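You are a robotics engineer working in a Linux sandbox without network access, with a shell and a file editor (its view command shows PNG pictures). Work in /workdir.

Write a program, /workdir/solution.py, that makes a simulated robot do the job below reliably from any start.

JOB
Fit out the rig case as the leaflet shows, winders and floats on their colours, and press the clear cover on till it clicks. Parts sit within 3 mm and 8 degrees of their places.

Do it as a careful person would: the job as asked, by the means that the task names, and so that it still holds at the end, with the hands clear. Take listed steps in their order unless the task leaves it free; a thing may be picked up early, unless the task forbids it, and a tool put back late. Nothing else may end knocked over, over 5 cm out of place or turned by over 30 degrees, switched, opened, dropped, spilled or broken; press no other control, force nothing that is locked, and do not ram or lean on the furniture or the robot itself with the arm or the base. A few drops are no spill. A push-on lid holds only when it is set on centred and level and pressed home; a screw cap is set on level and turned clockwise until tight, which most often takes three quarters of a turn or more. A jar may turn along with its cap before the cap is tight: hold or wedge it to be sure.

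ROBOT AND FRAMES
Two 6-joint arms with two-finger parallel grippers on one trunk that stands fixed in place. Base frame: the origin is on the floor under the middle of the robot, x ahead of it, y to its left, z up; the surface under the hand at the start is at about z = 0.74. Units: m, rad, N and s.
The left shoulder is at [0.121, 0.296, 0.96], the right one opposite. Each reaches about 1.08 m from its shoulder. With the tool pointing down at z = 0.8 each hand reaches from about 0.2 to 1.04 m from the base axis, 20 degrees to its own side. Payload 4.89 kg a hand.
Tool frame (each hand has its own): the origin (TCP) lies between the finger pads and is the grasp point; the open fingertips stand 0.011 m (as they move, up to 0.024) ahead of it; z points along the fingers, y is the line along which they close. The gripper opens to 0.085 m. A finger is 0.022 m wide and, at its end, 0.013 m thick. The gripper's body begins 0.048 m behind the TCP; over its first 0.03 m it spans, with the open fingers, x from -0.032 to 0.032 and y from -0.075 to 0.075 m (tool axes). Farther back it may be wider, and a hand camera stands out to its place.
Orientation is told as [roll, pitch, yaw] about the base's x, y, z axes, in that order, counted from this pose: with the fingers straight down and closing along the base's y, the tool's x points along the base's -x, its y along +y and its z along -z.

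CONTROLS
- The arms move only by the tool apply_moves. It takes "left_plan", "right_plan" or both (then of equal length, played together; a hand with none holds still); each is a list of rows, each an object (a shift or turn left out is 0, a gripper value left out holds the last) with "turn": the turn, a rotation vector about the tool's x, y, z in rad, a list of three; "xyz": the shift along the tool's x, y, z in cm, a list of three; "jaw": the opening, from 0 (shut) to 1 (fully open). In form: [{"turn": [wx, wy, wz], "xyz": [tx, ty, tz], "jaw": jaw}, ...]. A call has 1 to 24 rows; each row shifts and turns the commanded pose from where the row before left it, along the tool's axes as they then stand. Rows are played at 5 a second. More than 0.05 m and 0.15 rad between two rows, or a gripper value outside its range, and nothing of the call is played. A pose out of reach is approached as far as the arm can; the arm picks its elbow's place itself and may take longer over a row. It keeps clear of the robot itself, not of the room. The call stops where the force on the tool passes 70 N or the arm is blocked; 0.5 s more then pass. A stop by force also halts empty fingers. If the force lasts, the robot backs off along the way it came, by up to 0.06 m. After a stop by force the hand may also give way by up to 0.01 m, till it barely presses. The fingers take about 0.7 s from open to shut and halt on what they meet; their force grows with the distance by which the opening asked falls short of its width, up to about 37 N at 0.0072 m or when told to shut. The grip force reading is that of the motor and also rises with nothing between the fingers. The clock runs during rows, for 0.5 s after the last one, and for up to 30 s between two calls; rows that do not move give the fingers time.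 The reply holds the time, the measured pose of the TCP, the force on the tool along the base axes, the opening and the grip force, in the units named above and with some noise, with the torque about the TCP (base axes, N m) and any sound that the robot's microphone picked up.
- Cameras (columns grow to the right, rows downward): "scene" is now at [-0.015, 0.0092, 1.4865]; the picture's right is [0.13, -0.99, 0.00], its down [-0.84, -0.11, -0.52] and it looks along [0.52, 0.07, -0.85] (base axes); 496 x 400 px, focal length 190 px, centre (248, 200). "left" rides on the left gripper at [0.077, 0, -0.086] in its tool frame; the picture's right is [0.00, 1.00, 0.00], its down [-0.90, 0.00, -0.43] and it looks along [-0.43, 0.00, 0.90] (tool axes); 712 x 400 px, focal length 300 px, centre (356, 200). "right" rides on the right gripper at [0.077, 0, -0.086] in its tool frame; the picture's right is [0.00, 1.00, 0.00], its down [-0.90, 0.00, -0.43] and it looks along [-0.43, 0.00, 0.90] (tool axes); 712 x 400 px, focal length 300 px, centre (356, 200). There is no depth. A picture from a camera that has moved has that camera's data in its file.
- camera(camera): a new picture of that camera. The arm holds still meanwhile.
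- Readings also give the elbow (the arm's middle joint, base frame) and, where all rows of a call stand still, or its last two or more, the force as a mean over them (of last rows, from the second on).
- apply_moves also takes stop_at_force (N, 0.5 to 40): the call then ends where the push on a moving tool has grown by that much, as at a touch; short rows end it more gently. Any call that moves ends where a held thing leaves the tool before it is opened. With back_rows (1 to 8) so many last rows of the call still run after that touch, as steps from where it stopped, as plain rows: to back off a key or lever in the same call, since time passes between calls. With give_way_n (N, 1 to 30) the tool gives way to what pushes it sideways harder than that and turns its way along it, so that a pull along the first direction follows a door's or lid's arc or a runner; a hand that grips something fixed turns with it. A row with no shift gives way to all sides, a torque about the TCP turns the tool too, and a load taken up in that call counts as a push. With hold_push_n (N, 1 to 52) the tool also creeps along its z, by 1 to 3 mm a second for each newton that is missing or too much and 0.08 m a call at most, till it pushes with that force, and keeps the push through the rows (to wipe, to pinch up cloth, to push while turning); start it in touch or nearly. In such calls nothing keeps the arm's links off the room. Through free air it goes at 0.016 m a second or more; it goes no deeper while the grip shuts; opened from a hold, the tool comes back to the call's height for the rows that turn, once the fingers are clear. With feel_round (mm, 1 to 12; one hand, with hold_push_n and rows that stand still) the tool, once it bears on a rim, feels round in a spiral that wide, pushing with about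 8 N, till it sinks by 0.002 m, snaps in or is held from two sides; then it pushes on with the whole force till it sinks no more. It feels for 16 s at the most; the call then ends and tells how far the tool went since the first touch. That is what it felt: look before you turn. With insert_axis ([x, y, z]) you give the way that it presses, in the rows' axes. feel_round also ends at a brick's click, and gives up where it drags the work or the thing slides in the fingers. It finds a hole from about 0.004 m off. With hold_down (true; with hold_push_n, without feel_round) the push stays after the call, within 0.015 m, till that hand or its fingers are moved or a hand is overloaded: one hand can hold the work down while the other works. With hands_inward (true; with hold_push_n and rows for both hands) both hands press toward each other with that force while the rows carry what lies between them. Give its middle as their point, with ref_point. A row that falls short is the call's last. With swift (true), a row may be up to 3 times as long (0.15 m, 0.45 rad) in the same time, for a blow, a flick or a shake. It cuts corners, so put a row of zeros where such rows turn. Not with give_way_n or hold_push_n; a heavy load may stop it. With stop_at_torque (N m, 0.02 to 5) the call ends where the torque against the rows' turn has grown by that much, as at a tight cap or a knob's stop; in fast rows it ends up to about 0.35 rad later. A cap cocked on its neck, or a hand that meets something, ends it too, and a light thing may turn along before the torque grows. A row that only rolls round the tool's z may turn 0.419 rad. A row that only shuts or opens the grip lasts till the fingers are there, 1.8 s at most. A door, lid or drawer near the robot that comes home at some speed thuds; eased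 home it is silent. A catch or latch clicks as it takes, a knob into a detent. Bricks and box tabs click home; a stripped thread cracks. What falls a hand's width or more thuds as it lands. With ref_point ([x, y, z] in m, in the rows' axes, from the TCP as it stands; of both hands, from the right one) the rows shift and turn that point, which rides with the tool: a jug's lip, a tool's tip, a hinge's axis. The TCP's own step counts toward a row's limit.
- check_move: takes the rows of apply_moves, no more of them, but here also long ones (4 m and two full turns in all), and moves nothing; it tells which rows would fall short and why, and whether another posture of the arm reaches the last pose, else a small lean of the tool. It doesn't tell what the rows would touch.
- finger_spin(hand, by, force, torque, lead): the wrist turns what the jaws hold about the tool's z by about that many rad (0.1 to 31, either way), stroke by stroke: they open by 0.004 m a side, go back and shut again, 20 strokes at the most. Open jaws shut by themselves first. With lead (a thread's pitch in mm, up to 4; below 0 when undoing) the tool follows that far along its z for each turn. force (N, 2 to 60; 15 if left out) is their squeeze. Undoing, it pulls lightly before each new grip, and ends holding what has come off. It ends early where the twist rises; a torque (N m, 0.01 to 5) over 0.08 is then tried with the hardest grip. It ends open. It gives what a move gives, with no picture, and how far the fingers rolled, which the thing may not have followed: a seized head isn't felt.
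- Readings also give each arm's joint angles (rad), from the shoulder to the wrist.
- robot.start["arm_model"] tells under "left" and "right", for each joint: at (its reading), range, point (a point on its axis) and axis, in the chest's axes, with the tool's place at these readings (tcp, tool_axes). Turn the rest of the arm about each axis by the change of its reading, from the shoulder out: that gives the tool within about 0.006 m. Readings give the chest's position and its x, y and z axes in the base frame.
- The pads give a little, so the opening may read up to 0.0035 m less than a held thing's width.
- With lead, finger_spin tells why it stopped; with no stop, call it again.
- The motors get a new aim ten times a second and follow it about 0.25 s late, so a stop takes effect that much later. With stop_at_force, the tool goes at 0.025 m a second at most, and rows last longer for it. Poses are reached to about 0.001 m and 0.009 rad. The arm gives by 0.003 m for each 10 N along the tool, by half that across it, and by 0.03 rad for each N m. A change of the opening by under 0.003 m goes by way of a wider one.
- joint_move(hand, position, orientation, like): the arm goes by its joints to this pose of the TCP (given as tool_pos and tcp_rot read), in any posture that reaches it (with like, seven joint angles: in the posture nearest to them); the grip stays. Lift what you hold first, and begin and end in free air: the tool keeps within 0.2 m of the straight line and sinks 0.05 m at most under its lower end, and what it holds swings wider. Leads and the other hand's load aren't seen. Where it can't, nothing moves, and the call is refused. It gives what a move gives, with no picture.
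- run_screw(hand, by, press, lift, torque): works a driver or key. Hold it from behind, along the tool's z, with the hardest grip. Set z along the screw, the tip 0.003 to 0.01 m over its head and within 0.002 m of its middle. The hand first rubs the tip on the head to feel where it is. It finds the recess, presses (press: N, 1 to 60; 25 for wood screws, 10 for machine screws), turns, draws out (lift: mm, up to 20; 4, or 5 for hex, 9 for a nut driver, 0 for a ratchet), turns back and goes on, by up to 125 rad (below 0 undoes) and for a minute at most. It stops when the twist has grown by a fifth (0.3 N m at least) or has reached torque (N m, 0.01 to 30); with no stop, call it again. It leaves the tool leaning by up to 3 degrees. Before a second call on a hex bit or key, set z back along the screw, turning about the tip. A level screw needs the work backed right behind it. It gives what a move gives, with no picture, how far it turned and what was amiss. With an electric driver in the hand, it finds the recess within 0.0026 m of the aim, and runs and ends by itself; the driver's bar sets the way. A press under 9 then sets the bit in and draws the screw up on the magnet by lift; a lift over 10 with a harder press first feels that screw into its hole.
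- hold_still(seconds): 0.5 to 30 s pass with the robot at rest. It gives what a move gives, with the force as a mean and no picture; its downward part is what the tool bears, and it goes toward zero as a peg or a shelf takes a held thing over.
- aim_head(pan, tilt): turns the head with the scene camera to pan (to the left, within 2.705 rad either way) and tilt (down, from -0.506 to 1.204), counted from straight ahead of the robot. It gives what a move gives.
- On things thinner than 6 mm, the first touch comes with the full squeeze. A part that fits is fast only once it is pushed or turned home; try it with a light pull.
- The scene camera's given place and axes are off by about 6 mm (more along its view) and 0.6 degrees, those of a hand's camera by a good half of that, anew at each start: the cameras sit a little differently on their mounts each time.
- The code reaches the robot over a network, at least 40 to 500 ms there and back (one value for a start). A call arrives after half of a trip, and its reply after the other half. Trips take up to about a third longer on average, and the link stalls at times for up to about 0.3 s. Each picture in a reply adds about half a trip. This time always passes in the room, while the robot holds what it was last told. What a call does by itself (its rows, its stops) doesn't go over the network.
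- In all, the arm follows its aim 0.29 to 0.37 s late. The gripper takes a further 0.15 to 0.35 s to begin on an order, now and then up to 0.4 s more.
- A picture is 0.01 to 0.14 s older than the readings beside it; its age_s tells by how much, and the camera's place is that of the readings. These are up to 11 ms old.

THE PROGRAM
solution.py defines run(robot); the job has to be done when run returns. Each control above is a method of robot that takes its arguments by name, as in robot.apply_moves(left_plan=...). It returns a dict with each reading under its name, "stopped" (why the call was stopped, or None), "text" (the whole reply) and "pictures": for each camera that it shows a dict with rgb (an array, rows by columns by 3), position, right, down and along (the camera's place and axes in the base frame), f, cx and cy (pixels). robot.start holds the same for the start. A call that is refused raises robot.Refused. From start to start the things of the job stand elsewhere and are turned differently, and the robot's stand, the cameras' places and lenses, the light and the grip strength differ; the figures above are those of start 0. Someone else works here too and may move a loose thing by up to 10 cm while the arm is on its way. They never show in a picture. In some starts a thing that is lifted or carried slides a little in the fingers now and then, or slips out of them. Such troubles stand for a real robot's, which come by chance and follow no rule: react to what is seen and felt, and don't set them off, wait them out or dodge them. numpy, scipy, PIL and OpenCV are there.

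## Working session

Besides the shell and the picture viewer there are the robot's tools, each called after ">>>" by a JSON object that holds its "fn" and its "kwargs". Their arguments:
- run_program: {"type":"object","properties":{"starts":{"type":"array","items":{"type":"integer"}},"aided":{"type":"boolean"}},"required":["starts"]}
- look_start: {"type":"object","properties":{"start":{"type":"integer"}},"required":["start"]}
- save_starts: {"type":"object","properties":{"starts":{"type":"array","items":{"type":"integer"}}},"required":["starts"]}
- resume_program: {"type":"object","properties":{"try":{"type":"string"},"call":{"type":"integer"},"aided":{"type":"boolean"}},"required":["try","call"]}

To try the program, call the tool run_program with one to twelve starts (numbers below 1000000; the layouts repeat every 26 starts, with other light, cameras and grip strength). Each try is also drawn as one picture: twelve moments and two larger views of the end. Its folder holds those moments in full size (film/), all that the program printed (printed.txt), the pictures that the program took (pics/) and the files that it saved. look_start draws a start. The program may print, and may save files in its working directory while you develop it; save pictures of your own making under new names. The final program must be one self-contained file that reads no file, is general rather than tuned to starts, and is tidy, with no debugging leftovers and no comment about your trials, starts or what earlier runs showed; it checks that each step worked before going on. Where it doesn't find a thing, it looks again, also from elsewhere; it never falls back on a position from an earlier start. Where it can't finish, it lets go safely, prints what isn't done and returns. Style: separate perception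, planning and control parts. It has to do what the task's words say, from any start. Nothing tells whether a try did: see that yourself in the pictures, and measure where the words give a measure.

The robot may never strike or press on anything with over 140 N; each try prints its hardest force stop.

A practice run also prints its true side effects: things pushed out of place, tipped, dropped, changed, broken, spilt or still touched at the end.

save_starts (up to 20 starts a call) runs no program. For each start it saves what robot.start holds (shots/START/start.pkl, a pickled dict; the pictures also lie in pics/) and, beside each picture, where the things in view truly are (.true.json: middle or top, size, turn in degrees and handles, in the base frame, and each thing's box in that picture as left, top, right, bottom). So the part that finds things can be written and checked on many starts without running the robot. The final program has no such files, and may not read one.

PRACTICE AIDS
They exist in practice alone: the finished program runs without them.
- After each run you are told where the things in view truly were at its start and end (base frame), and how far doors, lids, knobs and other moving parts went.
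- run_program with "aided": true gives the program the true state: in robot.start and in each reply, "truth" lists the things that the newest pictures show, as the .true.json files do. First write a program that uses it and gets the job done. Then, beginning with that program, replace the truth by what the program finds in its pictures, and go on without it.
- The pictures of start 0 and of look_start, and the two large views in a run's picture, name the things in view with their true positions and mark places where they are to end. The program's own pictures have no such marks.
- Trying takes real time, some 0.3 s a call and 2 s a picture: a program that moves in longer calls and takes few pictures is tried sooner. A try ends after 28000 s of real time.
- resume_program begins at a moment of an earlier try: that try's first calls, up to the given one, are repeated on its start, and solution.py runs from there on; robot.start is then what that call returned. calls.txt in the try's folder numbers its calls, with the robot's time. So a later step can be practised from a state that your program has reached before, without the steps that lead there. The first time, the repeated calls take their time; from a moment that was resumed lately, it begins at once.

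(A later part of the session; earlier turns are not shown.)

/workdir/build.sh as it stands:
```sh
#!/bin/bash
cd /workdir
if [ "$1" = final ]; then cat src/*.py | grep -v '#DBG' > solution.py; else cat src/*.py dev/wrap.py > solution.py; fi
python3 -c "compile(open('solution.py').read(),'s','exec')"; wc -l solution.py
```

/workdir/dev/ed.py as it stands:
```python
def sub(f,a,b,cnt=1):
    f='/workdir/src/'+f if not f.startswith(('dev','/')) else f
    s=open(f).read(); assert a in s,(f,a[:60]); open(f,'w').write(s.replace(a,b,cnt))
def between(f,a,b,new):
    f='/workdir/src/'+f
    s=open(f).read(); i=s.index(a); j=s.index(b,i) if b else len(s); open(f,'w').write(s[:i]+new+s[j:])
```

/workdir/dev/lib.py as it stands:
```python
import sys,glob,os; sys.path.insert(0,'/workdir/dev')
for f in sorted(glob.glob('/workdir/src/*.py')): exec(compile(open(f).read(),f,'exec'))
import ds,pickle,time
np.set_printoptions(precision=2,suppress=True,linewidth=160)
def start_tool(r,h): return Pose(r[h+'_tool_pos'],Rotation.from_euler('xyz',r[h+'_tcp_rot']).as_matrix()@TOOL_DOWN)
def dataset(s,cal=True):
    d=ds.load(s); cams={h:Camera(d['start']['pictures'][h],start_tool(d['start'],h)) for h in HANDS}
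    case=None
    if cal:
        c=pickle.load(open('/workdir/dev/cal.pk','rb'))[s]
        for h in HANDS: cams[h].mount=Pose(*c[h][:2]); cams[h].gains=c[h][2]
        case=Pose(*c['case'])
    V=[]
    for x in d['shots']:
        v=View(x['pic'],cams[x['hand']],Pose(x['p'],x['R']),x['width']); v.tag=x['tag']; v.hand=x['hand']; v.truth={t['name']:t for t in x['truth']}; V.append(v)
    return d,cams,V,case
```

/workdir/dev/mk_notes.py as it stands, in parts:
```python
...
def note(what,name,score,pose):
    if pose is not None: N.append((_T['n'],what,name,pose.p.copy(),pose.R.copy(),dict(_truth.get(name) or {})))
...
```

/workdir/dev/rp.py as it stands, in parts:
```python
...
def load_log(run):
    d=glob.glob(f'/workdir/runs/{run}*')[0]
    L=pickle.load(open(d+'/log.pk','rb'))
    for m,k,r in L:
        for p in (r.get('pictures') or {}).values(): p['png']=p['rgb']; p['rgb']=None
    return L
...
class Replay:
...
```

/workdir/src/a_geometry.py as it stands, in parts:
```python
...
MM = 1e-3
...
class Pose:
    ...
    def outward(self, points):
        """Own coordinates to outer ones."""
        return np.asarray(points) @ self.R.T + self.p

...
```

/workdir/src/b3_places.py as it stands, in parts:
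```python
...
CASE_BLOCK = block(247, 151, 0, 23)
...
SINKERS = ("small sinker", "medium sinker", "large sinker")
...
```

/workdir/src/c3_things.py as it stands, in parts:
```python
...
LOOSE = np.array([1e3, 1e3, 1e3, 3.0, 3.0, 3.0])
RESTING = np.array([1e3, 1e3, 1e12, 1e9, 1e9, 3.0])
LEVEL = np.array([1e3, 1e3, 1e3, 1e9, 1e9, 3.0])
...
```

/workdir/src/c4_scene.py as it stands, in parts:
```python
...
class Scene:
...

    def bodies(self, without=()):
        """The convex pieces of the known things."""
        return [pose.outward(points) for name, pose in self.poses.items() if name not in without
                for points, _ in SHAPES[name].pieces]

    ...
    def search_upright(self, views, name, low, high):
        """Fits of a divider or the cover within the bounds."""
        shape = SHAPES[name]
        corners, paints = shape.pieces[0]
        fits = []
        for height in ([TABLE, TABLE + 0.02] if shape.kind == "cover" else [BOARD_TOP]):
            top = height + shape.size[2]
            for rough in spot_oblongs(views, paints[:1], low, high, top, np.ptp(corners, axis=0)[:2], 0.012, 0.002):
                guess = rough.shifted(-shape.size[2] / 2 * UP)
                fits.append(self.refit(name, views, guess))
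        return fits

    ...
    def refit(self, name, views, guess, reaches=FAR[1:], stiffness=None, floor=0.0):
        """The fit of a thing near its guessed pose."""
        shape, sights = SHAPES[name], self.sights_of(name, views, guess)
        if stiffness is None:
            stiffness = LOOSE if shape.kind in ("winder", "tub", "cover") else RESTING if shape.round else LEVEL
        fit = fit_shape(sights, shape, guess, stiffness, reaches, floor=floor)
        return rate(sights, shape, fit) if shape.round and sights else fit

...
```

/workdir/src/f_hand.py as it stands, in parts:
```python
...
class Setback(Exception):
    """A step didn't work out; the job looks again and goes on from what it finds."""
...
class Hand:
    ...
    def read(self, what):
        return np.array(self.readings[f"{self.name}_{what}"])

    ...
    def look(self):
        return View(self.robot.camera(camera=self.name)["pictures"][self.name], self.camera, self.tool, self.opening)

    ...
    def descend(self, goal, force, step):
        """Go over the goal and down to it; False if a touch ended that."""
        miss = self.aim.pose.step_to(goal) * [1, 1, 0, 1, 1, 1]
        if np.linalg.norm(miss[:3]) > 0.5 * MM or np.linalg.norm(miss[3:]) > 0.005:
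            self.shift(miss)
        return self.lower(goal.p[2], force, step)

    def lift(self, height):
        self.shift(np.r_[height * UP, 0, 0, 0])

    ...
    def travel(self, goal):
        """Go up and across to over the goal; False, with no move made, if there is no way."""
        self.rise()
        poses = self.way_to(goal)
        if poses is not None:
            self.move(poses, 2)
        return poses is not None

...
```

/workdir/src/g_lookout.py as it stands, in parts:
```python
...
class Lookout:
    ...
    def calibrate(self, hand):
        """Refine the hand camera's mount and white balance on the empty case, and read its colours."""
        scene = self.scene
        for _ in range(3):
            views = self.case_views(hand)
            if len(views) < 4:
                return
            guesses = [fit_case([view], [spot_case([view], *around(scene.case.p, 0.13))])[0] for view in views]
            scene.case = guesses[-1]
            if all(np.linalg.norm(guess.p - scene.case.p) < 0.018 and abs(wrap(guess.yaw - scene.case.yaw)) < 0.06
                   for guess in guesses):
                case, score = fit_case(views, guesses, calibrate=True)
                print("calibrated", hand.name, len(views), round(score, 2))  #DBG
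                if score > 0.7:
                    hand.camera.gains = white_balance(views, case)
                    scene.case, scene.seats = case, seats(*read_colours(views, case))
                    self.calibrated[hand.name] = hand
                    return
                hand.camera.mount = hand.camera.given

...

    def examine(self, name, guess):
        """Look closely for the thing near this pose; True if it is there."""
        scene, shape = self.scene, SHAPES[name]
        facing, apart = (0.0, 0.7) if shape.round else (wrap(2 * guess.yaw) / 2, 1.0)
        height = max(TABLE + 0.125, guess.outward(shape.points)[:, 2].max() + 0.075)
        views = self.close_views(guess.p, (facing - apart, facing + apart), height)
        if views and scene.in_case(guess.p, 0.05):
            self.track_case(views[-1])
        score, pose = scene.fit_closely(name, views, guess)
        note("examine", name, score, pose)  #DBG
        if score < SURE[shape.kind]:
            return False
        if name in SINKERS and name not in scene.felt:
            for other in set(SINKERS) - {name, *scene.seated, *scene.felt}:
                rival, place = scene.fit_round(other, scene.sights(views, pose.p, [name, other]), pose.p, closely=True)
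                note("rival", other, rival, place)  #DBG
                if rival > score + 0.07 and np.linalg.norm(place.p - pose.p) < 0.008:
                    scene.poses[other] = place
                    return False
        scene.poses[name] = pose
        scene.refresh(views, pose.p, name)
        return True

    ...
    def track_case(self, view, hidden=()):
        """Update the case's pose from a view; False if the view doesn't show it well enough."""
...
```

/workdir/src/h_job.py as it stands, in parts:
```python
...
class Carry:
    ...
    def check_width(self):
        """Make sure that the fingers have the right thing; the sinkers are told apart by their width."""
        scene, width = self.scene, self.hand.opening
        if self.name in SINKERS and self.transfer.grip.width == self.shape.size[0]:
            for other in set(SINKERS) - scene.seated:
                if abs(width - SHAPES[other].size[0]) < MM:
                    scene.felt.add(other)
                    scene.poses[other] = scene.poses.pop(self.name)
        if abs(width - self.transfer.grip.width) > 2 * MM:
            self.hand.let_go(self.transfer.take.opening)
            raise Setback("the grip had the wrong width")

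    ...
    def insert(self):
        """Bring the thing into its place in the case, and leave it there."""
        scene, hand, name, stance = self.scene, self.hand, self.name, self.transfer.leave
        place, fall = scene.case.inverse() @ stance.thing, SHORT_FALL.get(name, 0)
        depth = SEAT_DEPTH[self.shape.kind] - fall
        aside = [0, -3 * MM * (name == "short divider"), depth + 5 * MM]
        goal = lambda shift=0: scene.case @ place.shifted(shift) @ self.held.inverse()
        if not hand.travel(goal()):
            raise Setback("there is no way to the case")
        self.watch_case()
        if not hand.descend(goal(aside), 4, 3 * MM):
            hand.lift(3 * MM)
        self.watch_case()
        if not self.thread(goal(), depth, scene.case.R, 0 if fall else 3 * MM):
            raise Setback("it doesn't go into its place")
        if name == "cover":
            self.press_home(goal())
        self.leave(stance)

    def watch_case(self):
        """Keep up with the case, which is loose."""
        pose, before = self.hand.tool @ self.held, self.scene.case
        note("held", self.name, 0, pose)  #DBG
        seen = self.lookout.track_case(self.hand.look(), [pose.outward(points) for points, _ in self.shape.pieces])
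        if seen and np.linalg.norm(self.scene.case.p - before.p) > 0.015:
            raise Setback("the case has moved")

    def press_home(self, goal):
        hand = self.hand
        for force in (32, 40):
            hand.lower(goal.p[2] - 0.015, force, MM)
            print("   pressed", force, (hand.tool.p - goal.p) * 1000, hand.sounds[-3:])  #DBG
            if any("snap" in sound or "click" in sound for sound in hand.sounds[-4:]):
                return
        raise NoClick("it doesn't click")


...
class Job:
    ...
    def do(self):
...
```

```bash
cd /workdir; python3 - <<'E'
exec(open('/workdir/dev/ed.py').read())
sub('c4_scene.py','''    def bodies(self''','''    def relabel(self, name, other, pose):
        """What was taken for one thing is the other; so the first may be where the other was thought to be."""
        self.poses.pop(name, None)
        if other in self.poses and np.linalg.norm(self.poses[other].p - pose.p) > 0.015:
            self.poses[name] = self.poses[other]
        self.poses[other] = pose

    def bodies(self''')
sub('h_job.py','scene.poses[other] = scene.poses.pop(self.name)','scene.relabel(self.name, other, scene.poses[self.name])')
sub('g_lookout.py','''                    scene.poses[other] = place
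                    return False''','''                    scene.relabel(name, other, place)
                    return name in scene.poses and self.examine(name, scene.poses.pop(name))''')
sub('h_job.py','''        if not hand.travel(goal()):
            raise Setback("there is no way to the case")
        self.watch_case()
        if not hand.descend(goal(aside), 4, 3 * MM):
            hand.lift(3 * MM)
        self.watch_case()
''','''        for _ in range(3):
            if not hand.travel(goal()):
                raise Setback("there is no way to the case")
            if self.case_stays():
                if not hand.descend(goal(aside), 4, 3 * MM):
                    hand.lift(3 * MM)
                if self.case_stays():
                    break
        else:
            raise Setback("the case doesn't stay put")
''')
between('h_job.py','    def watch_case','    def press_home','''    def case_stays(self):
        """Look at the case, which is loose; False if it has been moved."""
        pose, before = self.hand.tool @ self.held, self.scene.case.outward(CASE_BLOCK)
        note("held", self.name, 0, pose)  #DBG
        self.lookout.track_case(self.hand.look(), [pose.outward(points) for points, _ in self.shape.pieces])
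        return np.abs(self.scene.case.outward(CASE_BLOCK) - before).max() < 6 * MM

''')
E
./build.sh; python3 dev/t_plan.py 0 17 4; (while true; do echo $(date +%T) $(free -m | awk '/Mem/{print $3}') $(ps -eo rss,pcpu,cmd | grep -i python | grep -v grep | awk '{printf "%d/%d ", $1/1000,$2}'); sleep 60; done > /tmp/mem.txt 2>&1 &)
```

```text
2097 solution.py
0  lon:l4 sho:r3 red:r4 ora:r8 yel:r7 gre:r8 blu:l8 tub:l6 sma:- med:- lar:l4 ora:l4 whi:l4 cov:l3 4s
17  lon:r4 sho:r4 red:r4 ora:r8 yel:r7 gre:r8 blu:r8 tub:r6 sma:- medium sinker:NONE!! lar:r4 ora:r4 whi:r12(g3.0) cov:r4 4s
4  lon:l4 sho:l4 red:l5 ora:l7 yel:l8 gre*:l12(g4.0) blu:l8 tub:r6 sma:l17(g4.5) med:l4 lar:l4 ora:l4 whi:l5 cov:r4 11s
```

```bash
cd /workdir; python3 - <<'E'
exec(open('/workdir/dev/ed.py').read())
sub('g_lookout.py','def examine(self, name, guess):','def examine(self, name, guess, wary=True):')
sub('g_lookout.py','if name in SINKERS and name not in scene.felt:','if wary and name in SINKERS and name not in scene.felt:')
sub('g_lookout.py','self.examine(name, scene.poses.pop(name))','self.examine(name, scene.poses.pop(name), wary=False)')
E
./build.sh; cat > /tmp/smoke.py <<'E'
exec(open('/workdir/dev/rp.py').read())
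L=load_log('016_start69'); job=Job(Replay(L,110))
try: job.do()
except Done: pass
E
python3 /tmp/smoke.py 2>&1 | tail -22 | cut -c1-160
```

```text
2097 solution.py
case [np.float64(0.98), np.float64(0.98)]
calibrated right 6 0.95
calibrated left 4 0.95
  [64] survey cover 0.00 at [ 805.5 -107.8  775.1] tilt 3.1 yaw -46.5 | err [ 5.5  2.2 -6.9] true tilt 0 yaw -45.0
  [64] survey long divider 0.00 at [491.6  60.3 770.1] tilt 0.0 yaw -45.0 | err [0.6 0.3 0.1] true tilt 0 yaw -45.0
  [64] survey short divider 0.00 at [353.9  21.4 769.9] tilt 0.0 yaw -45.2 | err [-0.1  0.4 -0.1] true tilt 0 yaw -45.0
  [64] survey tub 0.00 at [659.4 121.4 757. ] tilt 0.0 yaw -6.5 | err [ 0.4 -0.6 -0. ] true tilt 0 yaw -32.0
  [64] survey blue winder 0.00 at [475.6  24.1 775.2] tilt 90.2 yaw -42.3 | err [0.6 0.1 0.2] true tilt 0 yaw 49.0
  [64] survey green winder 0.00 at [476.4 238.6 774.8] tilt 89.7 yaw -36.6 | err [ 0.4  0.6 -0.2] true tilt 0 yaw 50.0
  [64] survey red winder 0.00 at [336.5 178.8 766.3] tilt 89.4 yaw -170.2 | err [ 0.5 -0.2  0.3] true tilt 0 yaw -78.0
  [64] survey yellow winder 0.00 at [433.5 186.7 775.9] tilt 90.2 yaw 58.3 | err [ 0.5 -0.3  0.9] true tilt 0 yaw 149.0
  [64] survey orange winder 0.00 at [ 429.8 -123.6  766. ] tilt 90.0 yaw 30.8 | err [0.8 0.4 0. ] true tilt 0 yaw 28.0
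  [64] survey orange float 0.00 at [630.1 -45.6 767. ] tilt 0.0 yaw 5.0 | err [0.1 0.4 0. ] true tilt 0 yaw -45.0
  [64] survey white float 0.00 at [ 505.5 -160.7  761.4] tilt 90.0 yaw -148.5 | err [-0.5 -0.7  0.4] true tilt 90 yaw 133.0
  [64] survey large sinker 0.00 at [402.4 -73.5 771. ] tilt 0.0 yaw 0.8 | err [ 0.4  0.5 -0. ] true tilt 0 yaw 152.0
  [64] survey small sinker 0.00 at [267.2  71.6 767. ] tilt 0.0 yaw -1.3 | err [0.2 0.6 0. ] true tilt 0 yaw -50.0
  [64] survey medium sinker 0.00 at [161.4 297.8 749. ] tilt 90.0 yaw 95.0 | err [-381.6  460.8    0. ] true tilt 90 yaw -136.0
  [70] examine long divider 0.73 at [492.   59.4 770.5] tilt 0.0 yaw -44.9 | err [ 1.  -0.6  0.5] true tilt 0 yaw -45.0
   plan right 4.2 0.0 refused 0
  [78] confirm long divider 0.99 at [491.9  59.4 777.7] tilt 0.0 yaw -45.0 | err [ 0.9 -0.6  7.7] true tilt 0 yaw -45.0
DIVERGED at 83 apply_moves camera
```

```bash
cd /workdir; python3 - <<'E'
exec(open('/workdir/dev/ed.py').read())
sub('c4_scene.py','''            stiffness = LOOSE if shape.kind in ("winder", "tub", "cover") else RESTING if shape.round else LEVEL''','''            stiffness = {"winder": LOOSE, "tub": LOOSE, "divider": LEVEL}.get(shape.kind, RESTING)''')
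sub('c4_scene.py','''                fits.append(self.refit(name, views, guess))
        return fits''','''                score, pose = self.refit(name, views, guess, stiffness=LOOSE)
                fits += [self.refit(name, views, guess), (score - 0.08, pose)]
        return fits''')
E
./build.sh
```

```text
2098 solution.py
```

>>> {"fn": "run_program", "kwargs": {"starts": [56,95,60,54,92,71,52,76], "aided": true}}

```text
start 56: the program ran to its end; ended at 1018 s after 564 calls; force stops 0; side effects: none; picture: runs/017_start56/film.png
truly, at the start (base frame, m): rig case middle [0.434, -0.268, 0.752], turned -89.0 degrees; long divider middle [0.54, 0.095, 0.77], turned -90.0 degrees; short divider middle [0.415, 0.165, 0.77], turned -90.0 degrees; red rig winder middle [0.749, -0.074, 0.766], turned 166.0 degrees; orange rig winder middle [0.729, 0.017, 0.766], turned 45.0 degrees; yellow rig winder middle [0.449, 0.261, 0.775], turned 155.0 degrees; green rig winder middle [0.708, -0.079, 0.748], turned 77.0 degrees; blue rig winder middle [0.571, -0.071, 0.775], turned 49.0 degrees; spare hook tub middle [0.478, -0.067, 0.766], turned 78.0 degrees; small sinker middle [0.588, 0.283, 0.747], turned -178.0 degrees; medium sinker middle [0.623, 0.244, 0.769], turned 38.0 degrees; large sinker middle [0.419, 0.093, 0.771], turned -119.0 degrees; orange float middle [0.385, 0.197, 0.776], turned 80.0 degrees; white float middle [0.694, 0.118, 0.767], turned 30.0 degrees; clear cover middle [0.647, -0.246, 0.782], turned 88.0 degrees; case parts board middle [0.52, 0.095, 0.753], turned -90.0 degrees
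truly, at the end (base frame, m): rig case middle [0.432, -0.267, 0.752], turned -89.0 degrees; long divider middle [0.432, -0.266, 0.766], turned -89.0 degrees; short divider middle [0.397, -0.285, 0.766], turned -179.0 degrees; red rig winder middle [0.467, -0.169, 0.771], turned 91.0 degrees; orange rig winder middle [0.467, -0.203, 0.771], turned 91.0 degrees; yellow rig winder middle [0.468, -0.237, 0.771], turned 91.0 degrees; green rig winder middle [0.468, -0.271, 0.771], turned -89.0 degrees; blue rig winder middle [0.468, -0.305, 0.771], turned 91.0 degrees; spare hook tub middle [0.47, -0.354, 0.762], turned 49.0 degrees; small sinker middle [0.392, -0.174, 0.763], turned 34.0 degrees; medium sinker middle [0.394, -0.211, 0.765], turned 36.0 degrees; large sinker middle [0.394, -0.252, 0.767], turned -151.0 degrees; orange float middle [0.395, -0.318, 0.772], turned 3.0 degrees; white float middle [0.395, -0.359, 0.772], turned -11.0 degrees; clear cover middle [0.432, -0.267, 0.794], turned 91.0 degrees
yellow winder: it slipped out of the fingers
The rig case is fitted out and closed.

start 95: the program ran to its end; ended at 953 s after 588 calls; force stops 0; side effects: none; picture: runs/017_start95/film.png
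truly, at the start (base frame, m): rig case middle [0.654, -0.256, 0.752], turned -42.0 degrees; long divider middle [0.491, 0.06, 0.77], turned -45.0 degrees; short divider middle [0.354, 0.021, 0.77], turned -45.0 degrees; red rig winder middle [0.336, 0.179, 0.766], turned -78.0 degrees; orange rig winder middle [0.429, -0.124, 0.766], turned 28.0 degrees; yellow rig winder middle [0.433, 0.187, 0.775], turned 149.0 degrees; green rig winder middle [0.476, 0.238, 0.775], turned 50.0 degrees; blue rig winder middle [0.475, 0.024, 0.775], turned 49.0 degrees; spare hook tub middle [0.659, 0.122, 0.757], turned -32.0 degrees; medium sinker middle [0.543, -0.163, 0.749], turned -136.0 degrees; large sinker middle [0.402, -0.074, 0.771], turned 152.0 degrees; orange float middle [0.63, -0.046, 0.767], turned -45.0 degrees; white float middle [0.506, -0.16, 0.761], turned 133.0 degrees; clear cover middle [0.8, -0.11, 0.782], turned -45.0 degrees; case leaflet middle [0.838, 0.169, 0.873], turned -49.0 degrees; blue beaded hook middle [0.946, -0.434, 0.756], turned -51.0 degrees
truly, at the end (base frame, m): rig case middle [0.654, -0.256, 0.752], turned -42.0 degrees; long divider middle [0.654, -0.256, 0.766], turned -41.0 degrees; short divider middle [0.644, -0.295, 0.766], turned -131.0 degrees; red rig winder middle [0.605, -0.165, 0.771], turned -41.0 degrees; orange rig winder middle [0.63, -0.188, 0.771], turned -42.0 degrees; yellow rig winder middle [0.656, -0.211, 0.771], turned 138.0 degrees; green rig winder middle [0.682, -0.232, 0.771], turned -41.0 degrees; blue rig winder middle [0.707, -0.255, 0.771], turned -42.0 degrees; spare hook tub middle [0.742, -0.287, 0.762], turned -19.0 degrees; medium sinker middle [0.587, -0.248, 0.765], turned -120.0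 degrees; large sinker middle [0.618, -0.275, 0.767], turned 113.0 degrees; orange float middle [0.666, -0.318, 0.772], turned -93.0 degrees; white float middle [0.698, -0.346, 0.772], turned -103.0 degrees; clear cover middle [0.654, -0.256, 0.794], turned -41.0 degrees
long divider: it slipped out of the fingers
medium sinker: it slipped out of the fingers
The rig case is fitted out and closed.

start 60: the program ran to its end; ended at 944 s after 524 calls; force stops 0; side effects: none; picture: runs/017_start60/film.png
truly, at the start (base frame, m): rig case middle [0.453, -0.217, 0.752], turned 90.0 degrees; long divider middle [0.54, 0.195, 0.77], turned -90.0 degrees; short divider middle [0.415, 0.265, 0.77], turned -90.0 degrees; red rig winder middle [0.373, 0.387, 0.766], turned 118.0 degrees; orange rig winder middle [0.498, 0.174, 0.775], turned 84.0 degrees; yellow rig winder middle [0.728, -0.003, 0.766], turned -31.0 degrees; green rig winder middle [0.449, 0.318, 0.775], turned -26.0 degrees; blue rig winder middle [0.763, 0.295, 0.766], turned 34.0 degrees; spare hook tub middle [0.362, 0.129, 0.762], turned -56.0 degrees; small sinker middle [0.521, 0.399, 0.758], turned -124.0 degrees; large sinker middle [0.352, 0.082, 0.751], turned -102.0 degrees; orange float middle [0.492, -0.017, 0.767], turned 113.0 degrees; white float middle [0.601, 0.352, 0.776], turned -177.0 degrees; clear cover middle [0.643, -0.193, 0.782], turned -96.0 degrees; case parts board middle [0.52, 0.195, 0.753], turned -90.0 degrees; case leaflet middle [0.877, 0.016, 0.873], turned -88.0 degrees
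truly, at the end (base frame, m): rig case middle [0.452, -0.217, 0.752], turned 90.0 degrees; long divider middle [0.452, -0.217, 0.766], turned -90.0 degrees; short divider middle [0.488, -0.199, 0.766], turned 180.0 degrees; red rig winder middle [0.416, -0.314, 0.771], turned 90.0 degrees; orange rig winder middle [0.415, -0.28, 0.771], turned 90.0 degrees; yellow rig winder middle [0.416, -0.246, 0.771], turned -90.0 degrees; green rig winder middle [0.415, -0.212, 0.771], turned -90.0 degrees; blue rig winder middle [0.416, -0.178, 0.771], turned 90.0 degrees; spare hook tub middle [0.417, -0.13, 0.762], turned -32.0 degrees; small sinker middle [0.489, -0.31, 0.763], turned 179.0 degrees; medium sinker middle [0.49, -0.274, 0.765], turned -56.0 degrees; large sinker middle [0.489, -0.232, 0.767], turned -17.0 degrees; orange float middle [0.491, -0.167, 0.772], turned 61.0 degrees; white float middle [0.49, -0.125, 0.772], turned 137.0 degrees; clear cover middle [0.452, -0.217, 0.794], turned -90.0 degrees
The rig case is fitted out and closed.

start 54: the program ran to its end; ended at 802 s after 499 calls; force stops 0; side effects: none; picture: runs/017_start54/film.png
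truly, at the start (base frame, m): rig case middle [0.272, -0.248, 0.752], turned -89.0 degrees; long divider middle [0.39, 0.095, 0.77], turned -90.0 degrees; short divider middle [0.265, 0.165, 0.77], turned -90.0 degrees; red rig winder middle [0.208, 0.173, 0.766], turned -108.0 degrees; orange rig winder middle [0.576, -0.021, 0.766], turned -53.0 degrees; yellow rig winder middle [0.526, -0.037, 0.766], turned 178.0 degrees; green rig winder middle [0.204, -0.029, 0.766], turned -1.0 degrees; blue rig winder middle [0.552, 0.051, 0.766], turned 25.0 degrees; spare hook tub middle [0.211, 0.091, 0.761], turned -176.0 degrees; medium sinker middle [0.251, -0.021, 0.769], turned -30.0 degrees; large sinker middle [0.595, 0.188, 0.762], turned -93.0 degrees; orange float middle [0.36, 0.202, 0.776], turned 94.0 degrees; white float middle [0.272, 0.043, 0.776], turned -48.0 degrees; clear cover middle [0.485, -0.253, 0.782], turned -102.0 degrees; case leaflet middle [0.732, -0.074, 0.873], turned -95.0 degrees; case parts board middle [0.37, 0.095, 0.753], turned -90.0 degrees
truly, at the end (base frame, m): rig case middle [0.273, -0.248, 0.752], turned -89.0 degrees; long divider middle [0.273, -0.248, 0.766], turned -89.0 degrees; short divider middle [0.237, -0.267, 0.766], turned 0.0 degrees; red rig winder middle [0.307, -0.151, 0.771], turned -89.0 degrees; orange rig winder middle [0.307, -0.185, 0.771], turned -89.0 degrees; yellow rig winder middle [0.308, -0.219, 0.771], turned -89.0 degrees; green rig winder middle [0.309, -0.253, 0.771], turned 91.0 degrees; blue rig winder middle [0.309, -0.286, 0.771], turned 91.0 degrees; spare hook tub middle [0.309, -0.334, 0.762], turned 169.0 degrees; small sinker middle [0.234, -0.156, 0.763], turned 174.0 degrees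; medium sinker middle [0.234, -0.192, 0.765], turned -22.0 degrees; large sinker middle [0.235, -0.234, 0.767], turned -142.0 degrees; orange float middle [0.235, -0.298, 0.772], turned 52.0 degrees; white float middle [0.236, -0.341, 0.772], turned -131.0 degrees; clear cover middle [0.273, -0.248, 0.794], turned -89.0 degrees
cover: it slipped out of the fingers
The rig case is fitted out and closed.

start 92: the program ran to its end; ended at 220 s after 585 calls; force stops 0; side effects: none; picture: runs/017_start92/film.png
truly, at the start (base frame, m): rig case middle [0.295, -0.296, 0.752], turned -79.0 degrees; long divider middle [0.39, 0.045, 0.77], turned -90.0 degrees; short divider middle [0.265, 0.115, 0.77], turned -90.0 degrees; red rig winder middle [0.204, 0.13, 0.766], turned 145.0 degrees; orange rig winder middle [0.562, 0.06, 0.766], turned 37.0 degrees; yellow rig winder middle [0.305, 0.194, 0.775], turned 172.0 degrees; green rig winder middle [0.502, -0.014, 0.775], turned 12.0 degrees; blue rig winder middle [0.563, 0.139, 0.766], turned 82.0 degrees; spare hook tub middle [0.249, 0.039, 0.766], turned 114.0 degrees; small sinker middle [0.506, 0.238, 0.758], turned 112.0 degrees; medium sinker middle [0.314, -0.15, 0.751], turned 174.0 degrees; large sinker middle [0.577, -0.008, 0.762], turned -58.0 degrees; orange float middle [0.565, -0.072, 0.767], turned -77.0 degrees; white float middle [0.181, 0.0, 0.767], turned -24.0 degrees; clear cover middle [0.49, -0.328, 0.782], turned -93.0 degrees; case leaflet middle [0.715, -0.089, 0.873], turned -88.0 degrees
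truly, at the end (base frame, m): rig case middle [0.295, -0.296, 0.752], turned -79.0 degrees; long divider middle [0.39, 0.045, 0.77], turned -90.0 degrees; short divider middle [0.265, 0.115, 0.77], turned -90.0 degrees; red rig winder middle [0.204, 0.13, 0.766], turned 145.0 degrees; orange rig winder middle [0.562, 0.06, 0.766], turned 37.0 degrees; yellow rig winder middle [0.305, 0.194, 0.775], turned 172.0 degrees; green rig winder middle [0.502, -0.014, 0.775], turned 12.0 degrees; blue rig winder middle [0.563, 0.139, 0.766], turned 82.0 degrees; spare hook tub middle [0.249, 0.039, 0.766], turned 114.0 degrees; medium sinker middle [0.314, -0.15, 0.751], turned 174.0 degrees; large sinker middle [0.577, -0.008, 0.762], turned -58.0 degrees; orange float middle [0.565, -0.072, 0.767], turned -77.0 degrees; white float middle [0.181, 0.0, 0.767], turned -24.0 degrees; clear cover middle [0.49, -0.328, 0.782], turned -93.0 degrees; red beaded hook middle [0.459, -0.612, 0.756], turned -76.0 degrees; blue beaded hook middle [0.362, -0.626, 0.756], turned -96.0 degrees
long divider: it can't be found
solution.py:698: RuntimeWarning: invalid value encountered in scalar divide
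  return painted / np.maximum(seen, min(len(views), 1.5))
CRASH    self.fit_part(name)
    ~~~~~~~~~~~~~^^^^^^
  File "solution.py", line 2017, in fit_part
    if not self.lookout.locate(name):
           ~~~~~~~~~~~~~~~~~~~^^^^^^
  File "solution.py", line 1764, in locate
    for fits in self.sightings(name, last):
                ~~~~~~~~~~~~~~^^^^^^^^^^^^
  File "solution.py", line 1755, in sightings
    yield surveyed(last.p, 0.14) + (in_case() if near_case else [])
          ~~~~~~~~^^^^^^^^^^^^^^
  File "solution.py", line 1747, in surveyed
    return scene.search(self.survey(middle, radius), [name], *around(middle, radius))
           ~~~~~~~~~~~~^^^^^^^^^^^^^^^^^^^^^^^^^^^^^^^^^^^^^^^^^^^^^^^^^^^^^^^^^^^^^^
  File "solution.py", line 934, in search
    else self.search_upright(views, name, low, high)) if pose is not None]
         ~~~~~~~~~~~~~~~~~~~^^^^^^^^^^^^^^^^^^^^^^^^
  File "solution.py", line 924, in search_upright
    for rough in spot_oblongs(views, paints[:1], low, high, top, np.ptp(corners, axis=0)[:2], 0.012, 0.002):
                 ~~~~~~~~~~~~^^^^^^^^^^^^^^^^^^^^^^^^^^^^^^^^^^^^^^^^^^^^^^^^^^^^^^^^^^^^^^^^^^^^^^^^^^^^^^
  File "solution.py", line 724, in spot_oblongs
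    scores.append(cv2.matchTemplate(share, template, cv2.TM_CCORR))
                  ~~~~~~~~~~~~~~~~~^^^^^^^^^^^^^^^^^^^^^^^^^^^^^^^
cv2.error: OpenCV(4.12.0) /io/opencv/modules/imgproc/src/templmatch.cpp:1168: error: (-215:Assertion failed) (depth == CV_8U || depth == CV_32F) && type == _templ.type() && _img.dims() <= 2 in function 'matchTemplate'

start 71: the program ran to its end; ended at 848 s after 506 calls; force stops 0; side effects: none; picture: runs/017_start71/film.png
truly, at the start (base frame, m): rig case middle [0.395, -0.286, 0.752], turned -89.0 degrees; long divider middle [0.49, 0.095, 0.77], turned -90.0 degrees; short divider middle [0.365, 0.165, 0.77], turned -90.0 degrees; red rig winder middle [0.347, 0.245, 0.775], turned 47.0 degrees; orange rig winder middle [0.668, -0.099, 0.766], turned -36.0 degrees; yellow rig winder middle [0.679, 0.178, 0.766], turned -139.0 degrees; green rig winder middle [0.448, 0.193, 0.775], turned 124.0 degrees; blue rig winder middle [0.441, 0.119, 0.775], turned -99.0 degrees; spare hook tub middle [0.311, 0.035, 0.761], turned -136.0 degrees; medium sinker middle [0.639, 0.146, 0.749], turned -91.0 degrees; large sinker middle [0.374, -0.045, 0.771], turned -111.0 degrees; orange float middle [0.522, -0.081, 0.767], turned 60.0 degrees; white float middle [0.462, 0.274, 0.767], turned 27.0 degrees; clear cover middle [0.613, -0.289, 0.782], turned 96.0 degrees; case parts board middle [0.47, 0.095, 0.753], turned -90.0 degrees; case leaflet middle [0.838, -0.012, 0.873], turned -95.0 degrees
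truly, at the end (base frame, m): rig case middle [0.394, -0.286, 0.752], turned -89.0 degrees; long divider middle [0.393, -0.286, 0.766], turned -89.0 degrees; short divider middle [0.359, -0.305, 0.766], turned -179.0 degrees; red rig winder middle [0.428, -0.189, 0.771], turned 91.0 degrees; orange rig winder middle [0.428, -0.223, 0.771], turned -89.0 degrees; yellow rig winder middle [0.43, -0.257, 0.771], turned -89.0 degrees; green rig winder middle [0.43, -0.291, 0.771], turned 91.0 degrees; blue rig winder middle [0.43, -0.325, 0.771], turned -89.0 degrees; spare hook tub middle [0.432, -0.371, 0.762], turned 165.0 degrees; small sinker middle [0.354, -0.194, 0.763], turned 6.0 degrees; medium sinker middle [0.355, -0.231, 0.765], turned -9.0 degrees; large sinker middle [0.355, -0.272, 0.767], turned -131.0 degrees; orange float middle [0.357, -0.337, 0.772], turned 11.0 degrees; white float middle [0.357, -0.379, 0.772], turned -27.0 degrees; clear cover middle [0.394, -0.286, 0.794], turned 91.0 degrees
The rig case is fitted out and closed.

start 52: the program ran to its end; ended at 1311 s after 634 calls; force stops 0; side effects: none; picture: runs/017_start52/film.png
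truly, at the start (base frame, m): rig case middle [0.328, -0.082, 0.752], turned -92.0 degrees; long divider middle [0.44, 0.245, 0.77], turned -90.0 degrees; short divider middle [0.315, 0.315, 0.77], turned -90.0 degrees; red rig winder middle [0.474, 0.18, 0.775], turned -166.0 degrees; orange rig winder middle [0.318, 0.199, 0.775], turned -172.0 degrees; yellow rig winder middle [0.624, 0.138, 0.766], turned 136.0 degrees; green rig winder middle [0.253, 0.295, 0.766], turned -179.0 degrees; blue rig winder middle [0.527, 0.404, 0.775], turned 24.0 degrees; spare hook tub middle [0.504, 0.077, 0.766], turned 20.0 degrees; large sinker middle [0.377, 0.344, 0.771], turned 43.0 degrees; orange float middle [0.376, 0.231, 0.776], turned 179.0 degrees; white float middle [0.465, 0.44, 0.767], turned 144.0 degrees; clear cover middle [0.52, -0.098, 0.782], turned -97.0 degrees; case leaflet middle [0.778, 0.092, 0.873], turned -93.0 degrees; case parts board middle [0.42, 0.245, 0.753], turned -90.0 degrees; red beaded hook middle [0.509, -0.412, 0.756], turned -76.0 degrees
truly, at the end (base frame, m): rig case middle [0.328, -0.083, 0.752], turned -92.0 degrees; long divider middle [0.44, 0.245, 0.77], turned -90.0 degrees; short divider middle [0.315, 0.315, 0.77], turned -90.0 degrees; red rig winder middle [0.368, 0.013, 0.771], turned -91.0 degrees; orange rig winder middle [0.367, -0.022, 0.771], turned -92.0 degrees; yellow rig winder middle [0.365, -0.055, 0.771], turned 89.0 degrees; green rig winder middle [0.364, -0.089, 0.771], turned -92.0 degrees; blue rig winder middle [0.364, -0.123, 0.771], turned -91.0 degrees; spare hook tub middle [0.504, 0.077, 0.766], turned 20.0 degrees; small sinker middle [0.262, 0.078, 0.758], turned -156.0 degrees; medium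 sinker middle [0.248, 0.216, 0.76], turned 73.0 degrees; large sinker middle [0.377, 0.344, 0.771], turned 43.0 degrees; orange float middle [0.376, 0.231, 0.776], turned 179.0 degrees; white float middle [0.465, 0.44, 0.767], turned 144.0 degrees; clear cover middle [0.504, -0.153, 0.782], turned -96.0 degrees
long divider: the fingers can't get at it
short divider: the fingers can't get at it
red winder: it slipped out of the fingers
yellow winder: it slipped out of the fingers
green winder: the fingers touched something on the way down
green winder: the fingers touched something on the way down
green winder: it slipped out of the fingers
tub: the fingers can't get at it
small sinker: the fingers can't get at it
medium sinker: the fingers can't get at it
large sinker: the fingers can't get at it
orange float: the fingers can't get at it
white float: the fingers can't get at it
long divider: the fingers can't get at it
short divider: the fingers can't get at it
tub: the fingers can't get at it
small sinker: the fingers can't get at it
medium sinker: the fingers can't get at it
large sinker: the fingers can't get at it
orange float: the fingers can't get at it
white float: the fingers can't get at it
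long divider: the fingers can't get at it
short divider: the fingers can't get at it
tub: the fingers can't get at it
small sinker: the fingers can't get at it
medium sinker: the fingers can't get at it
large sinker: the fingers can't get at it
orange float: the fingers can't get at it
white float: the fingers can't get at it
Not in place: long divider, short divider, tub, small sinker, medium sinker, large sinker, orange float, white float, cover

start 76: the program ran to its end; ended at 952 s after 554 calls; force stops 0; side effects: none; picture: runs/017_start76/film.png
truly, at the start (base frame, m): rig case middle [0.345, -0.297, 0.752], turned 80.0 degrees; long divider middle [0.44, 0.095, 0.77], turned -90.0 degrees; short divider middle [0.315, 0.165, 0.77], turned -90.0 degrees; red rig winder middle [0.394, 0.207, 0.775], turned 116.0 degrees; orange rig winder middle [0.496, -0.12, 0.748], turned 32.0 degrees; yellow rig winder middle [0.496, 0.258, 0.775], turned -35.0 degrees; green rig winder middle [0.302, 0.243, 0.775], turned -166.0 degrees; blue rig winder middle [0.47, 0.148, 0.775], turned -3.0 degrees; spare hook tub middle [0.282, -0.033, 0.766], turned 30.0 degrees; small sinker middle [0.637, 0.163, 0.758], turned 13.0 degrees; medium sinker middle [0.381, 0.072, 0.769], turned 102.0 degrees; large sinker middle [0.59, 0.135, 0.751], turned 91.0 degrees; orange float middle [0.621, -0.021, 0.767], turned 144.0 degrees; white float middle [0.248, 0.082, 0.767], turned -151.0 degrees; clear cover middle [0.547, -0.284, 0.782], turned -96.0 degrees; case leaflet middle [0.774, -0.106, 0.873], turned -94.0 degrees
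truly, at the end (base frame, m): rig case middle [0.344, -0.298, 0.752], turned 80.0 degrees; long divider middle [0.344, -0.298, 0.766], turned -100.0 degrees; short divider middle [0.382, -0.286, 0.766], turned -10.0 degrees; red rig winder middle [0.292, -0.387, 0.771], turned 80.0 degrees; orange rig winder middle [0.297, -0.353, 0.771], turned -100.0 degrees; yellow rig winder middle [0.304, -0.32, 0.771], turned -100.0 degrees; green rig winder middle [0.309, -0.286, 0.771], turned -99.0 degrees; blue rig winder middle [0.314, -0.253, 0.771], turned -100.0 degrees; spare hook tub middle [0.322, -0.204, 0.762], turned 41.0 degrees; small sinker middle [0.366, -0.396, 0.763], turned -20.0 degrees; medium sinker middle [0.372, -0.359, 0.765], turned 47.0 degrees; large sinker middle [0.379, -0.319, 0.767], turned 30.0 degrees; orange float middle [0.389, -0.255, 0.772], turned 77.0 degrees; white float middle [0.397, -0.213, 0.772], turned -158.0 degrees; clear cover middle [0.344, -0.298, 0.794], turned -99.0 degrees
The rig case is fitted out and closed.
```

```bash
cd /workdir; ls; ls runs | tail -20; wc -l src/*.py; ps aux | grep -v grep | grep -E "mem|while|sleep" | head
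```

```text
build.sh
dev
pics
runs
shots
solution.py
src
start0
tab.py
v
012_start1
013_start0
013_start7
014_start0
014_start1
014_start2
015_start14
015_start22
016_start53
016_start66
016_start67
016_start69
017_start52
017_start54
017_start56
017_start60
017_start71
017_start76
017_start92
017_start95
   94 src/a_geometry.py
   62 src/b1_models.py
   73 src/b2_shapes.py
   50 src/b3_places.py
  183 src/c1_camera.py
   90 src/c2_case.py
  179 src/c3_things.py
  259 src/c4_scene.py
   93 src/d_kinematics.py
   75 src/e1_terrain.py
  197 src/e2_grasps.py
  215 src/f_hand.py
  212 src/g_lookout.py
  277 src/h_job.py
 2059 total
agent     6110  0.0  0.0   7696  3400 ?        S    13:55   0:00 sleep 60
```

```bash
cd /workdir; cat dev/lg.sh; cat dev/wrap.py; cat build.sh
```

```text
#!/bin/bash
# lg.sh run pattern
grep -v "^left_\|^right_\|^head\|^stopped" runs/$1*/log.txt | grep -E "$2" | sed -E 's/ at \[[^]]*\]//; s/ +/ /g; s/true tilt/tt/; s/time: .*//' | cut -c1-${3:-150}


import pickle, traceback, time
np.set_printoptions(precision=2, suppress=True, linewidth=200)
_log = []; _truth = {}; _T = {"n": 0}
_names = {"spare hook tub": "tub", "clear cover": "cover"}
def note(what, name, score, pose):
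    t = _truth.get(name)
    if pose is None: print(f"  [{_T['n']}]", what, name, "none"); return
    o = f"  [{_T['n']}] {what} {name} {score:.2f} at {(pose.p*1000).round(1)} tilt {np.degrees(np.arccos(np.clip(pose.axis[2],-1,1))):.1f} yaw {np.degrees(pose.yaw):.1f}"
    if t: o += f" | err {((pose.p-t['centre'])*1000).round(1)} true tilt {t['tilt']} yaw {t['yaw']}"
    print(o)
class _Rec:
    def __init__(s, r): s.r = r; s.start = r.start; s.Refused = r.Refused; s.keep("start", {}, r.start)
    def keep(s, m, k, rep):
        d = dict(rep)
        if d.get("pictures"): d["pictures"] = {c: {**p, "rgb": cv2.imencode(".png", np.asarray(p["rgb"]))[1]} for c, p in d["pictures"].items()}
        for t in d.get("truth") or []: _truth[_names.get(t["name"], t["name"].replace("rig ", ""))] = t
        _log.append((m, k, d)); _T["n"] = len(_log) - 1
        if m == "apply_moves" and (rep["stopped"] and "stop_at_force" not in k): print(f"  [{_T['n']}] STOP", rep["stopped"])
        if m == "apply_moves":
            for key in rep:
                if "sound" in key or "hear" in key: print(f"  [{_T['n']}] SOUND", rep[key])
    def __getattr__(s, m):
        def f(**k):
            rep = getattr(s.r, m)(**k); s.keep(m, k, rep); return rep
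        return f
_run = run
def run(robot):
    import builtins
    out = open("log.txt", "w"); real = builtins.print
    def both(*a, **k):
        real(*a, file=out, flush=True)
        if not str(a[0]).startswith((" ", "ca")): real(*a)
    globals()["print"] = both
    try: _run(_Rec(robot))
    except Exception: both("CRASH " + traceback.format_exc()[-1500:])
    finally:
        pickle.dump(_log, open("log.pk", "wb")); both(" cpu", round(time.process_time()))
#!/bin/bash
cd /workdir
if [ "$1" = final ]; then cat src/*.py | grep -v '#DBG' > solution.py; else cat src/*.py dev/wrap.py > solution.py; fi
python3 -c "compile(open('solution.py').read(),'s','exec')"; wc -l solution.py
```

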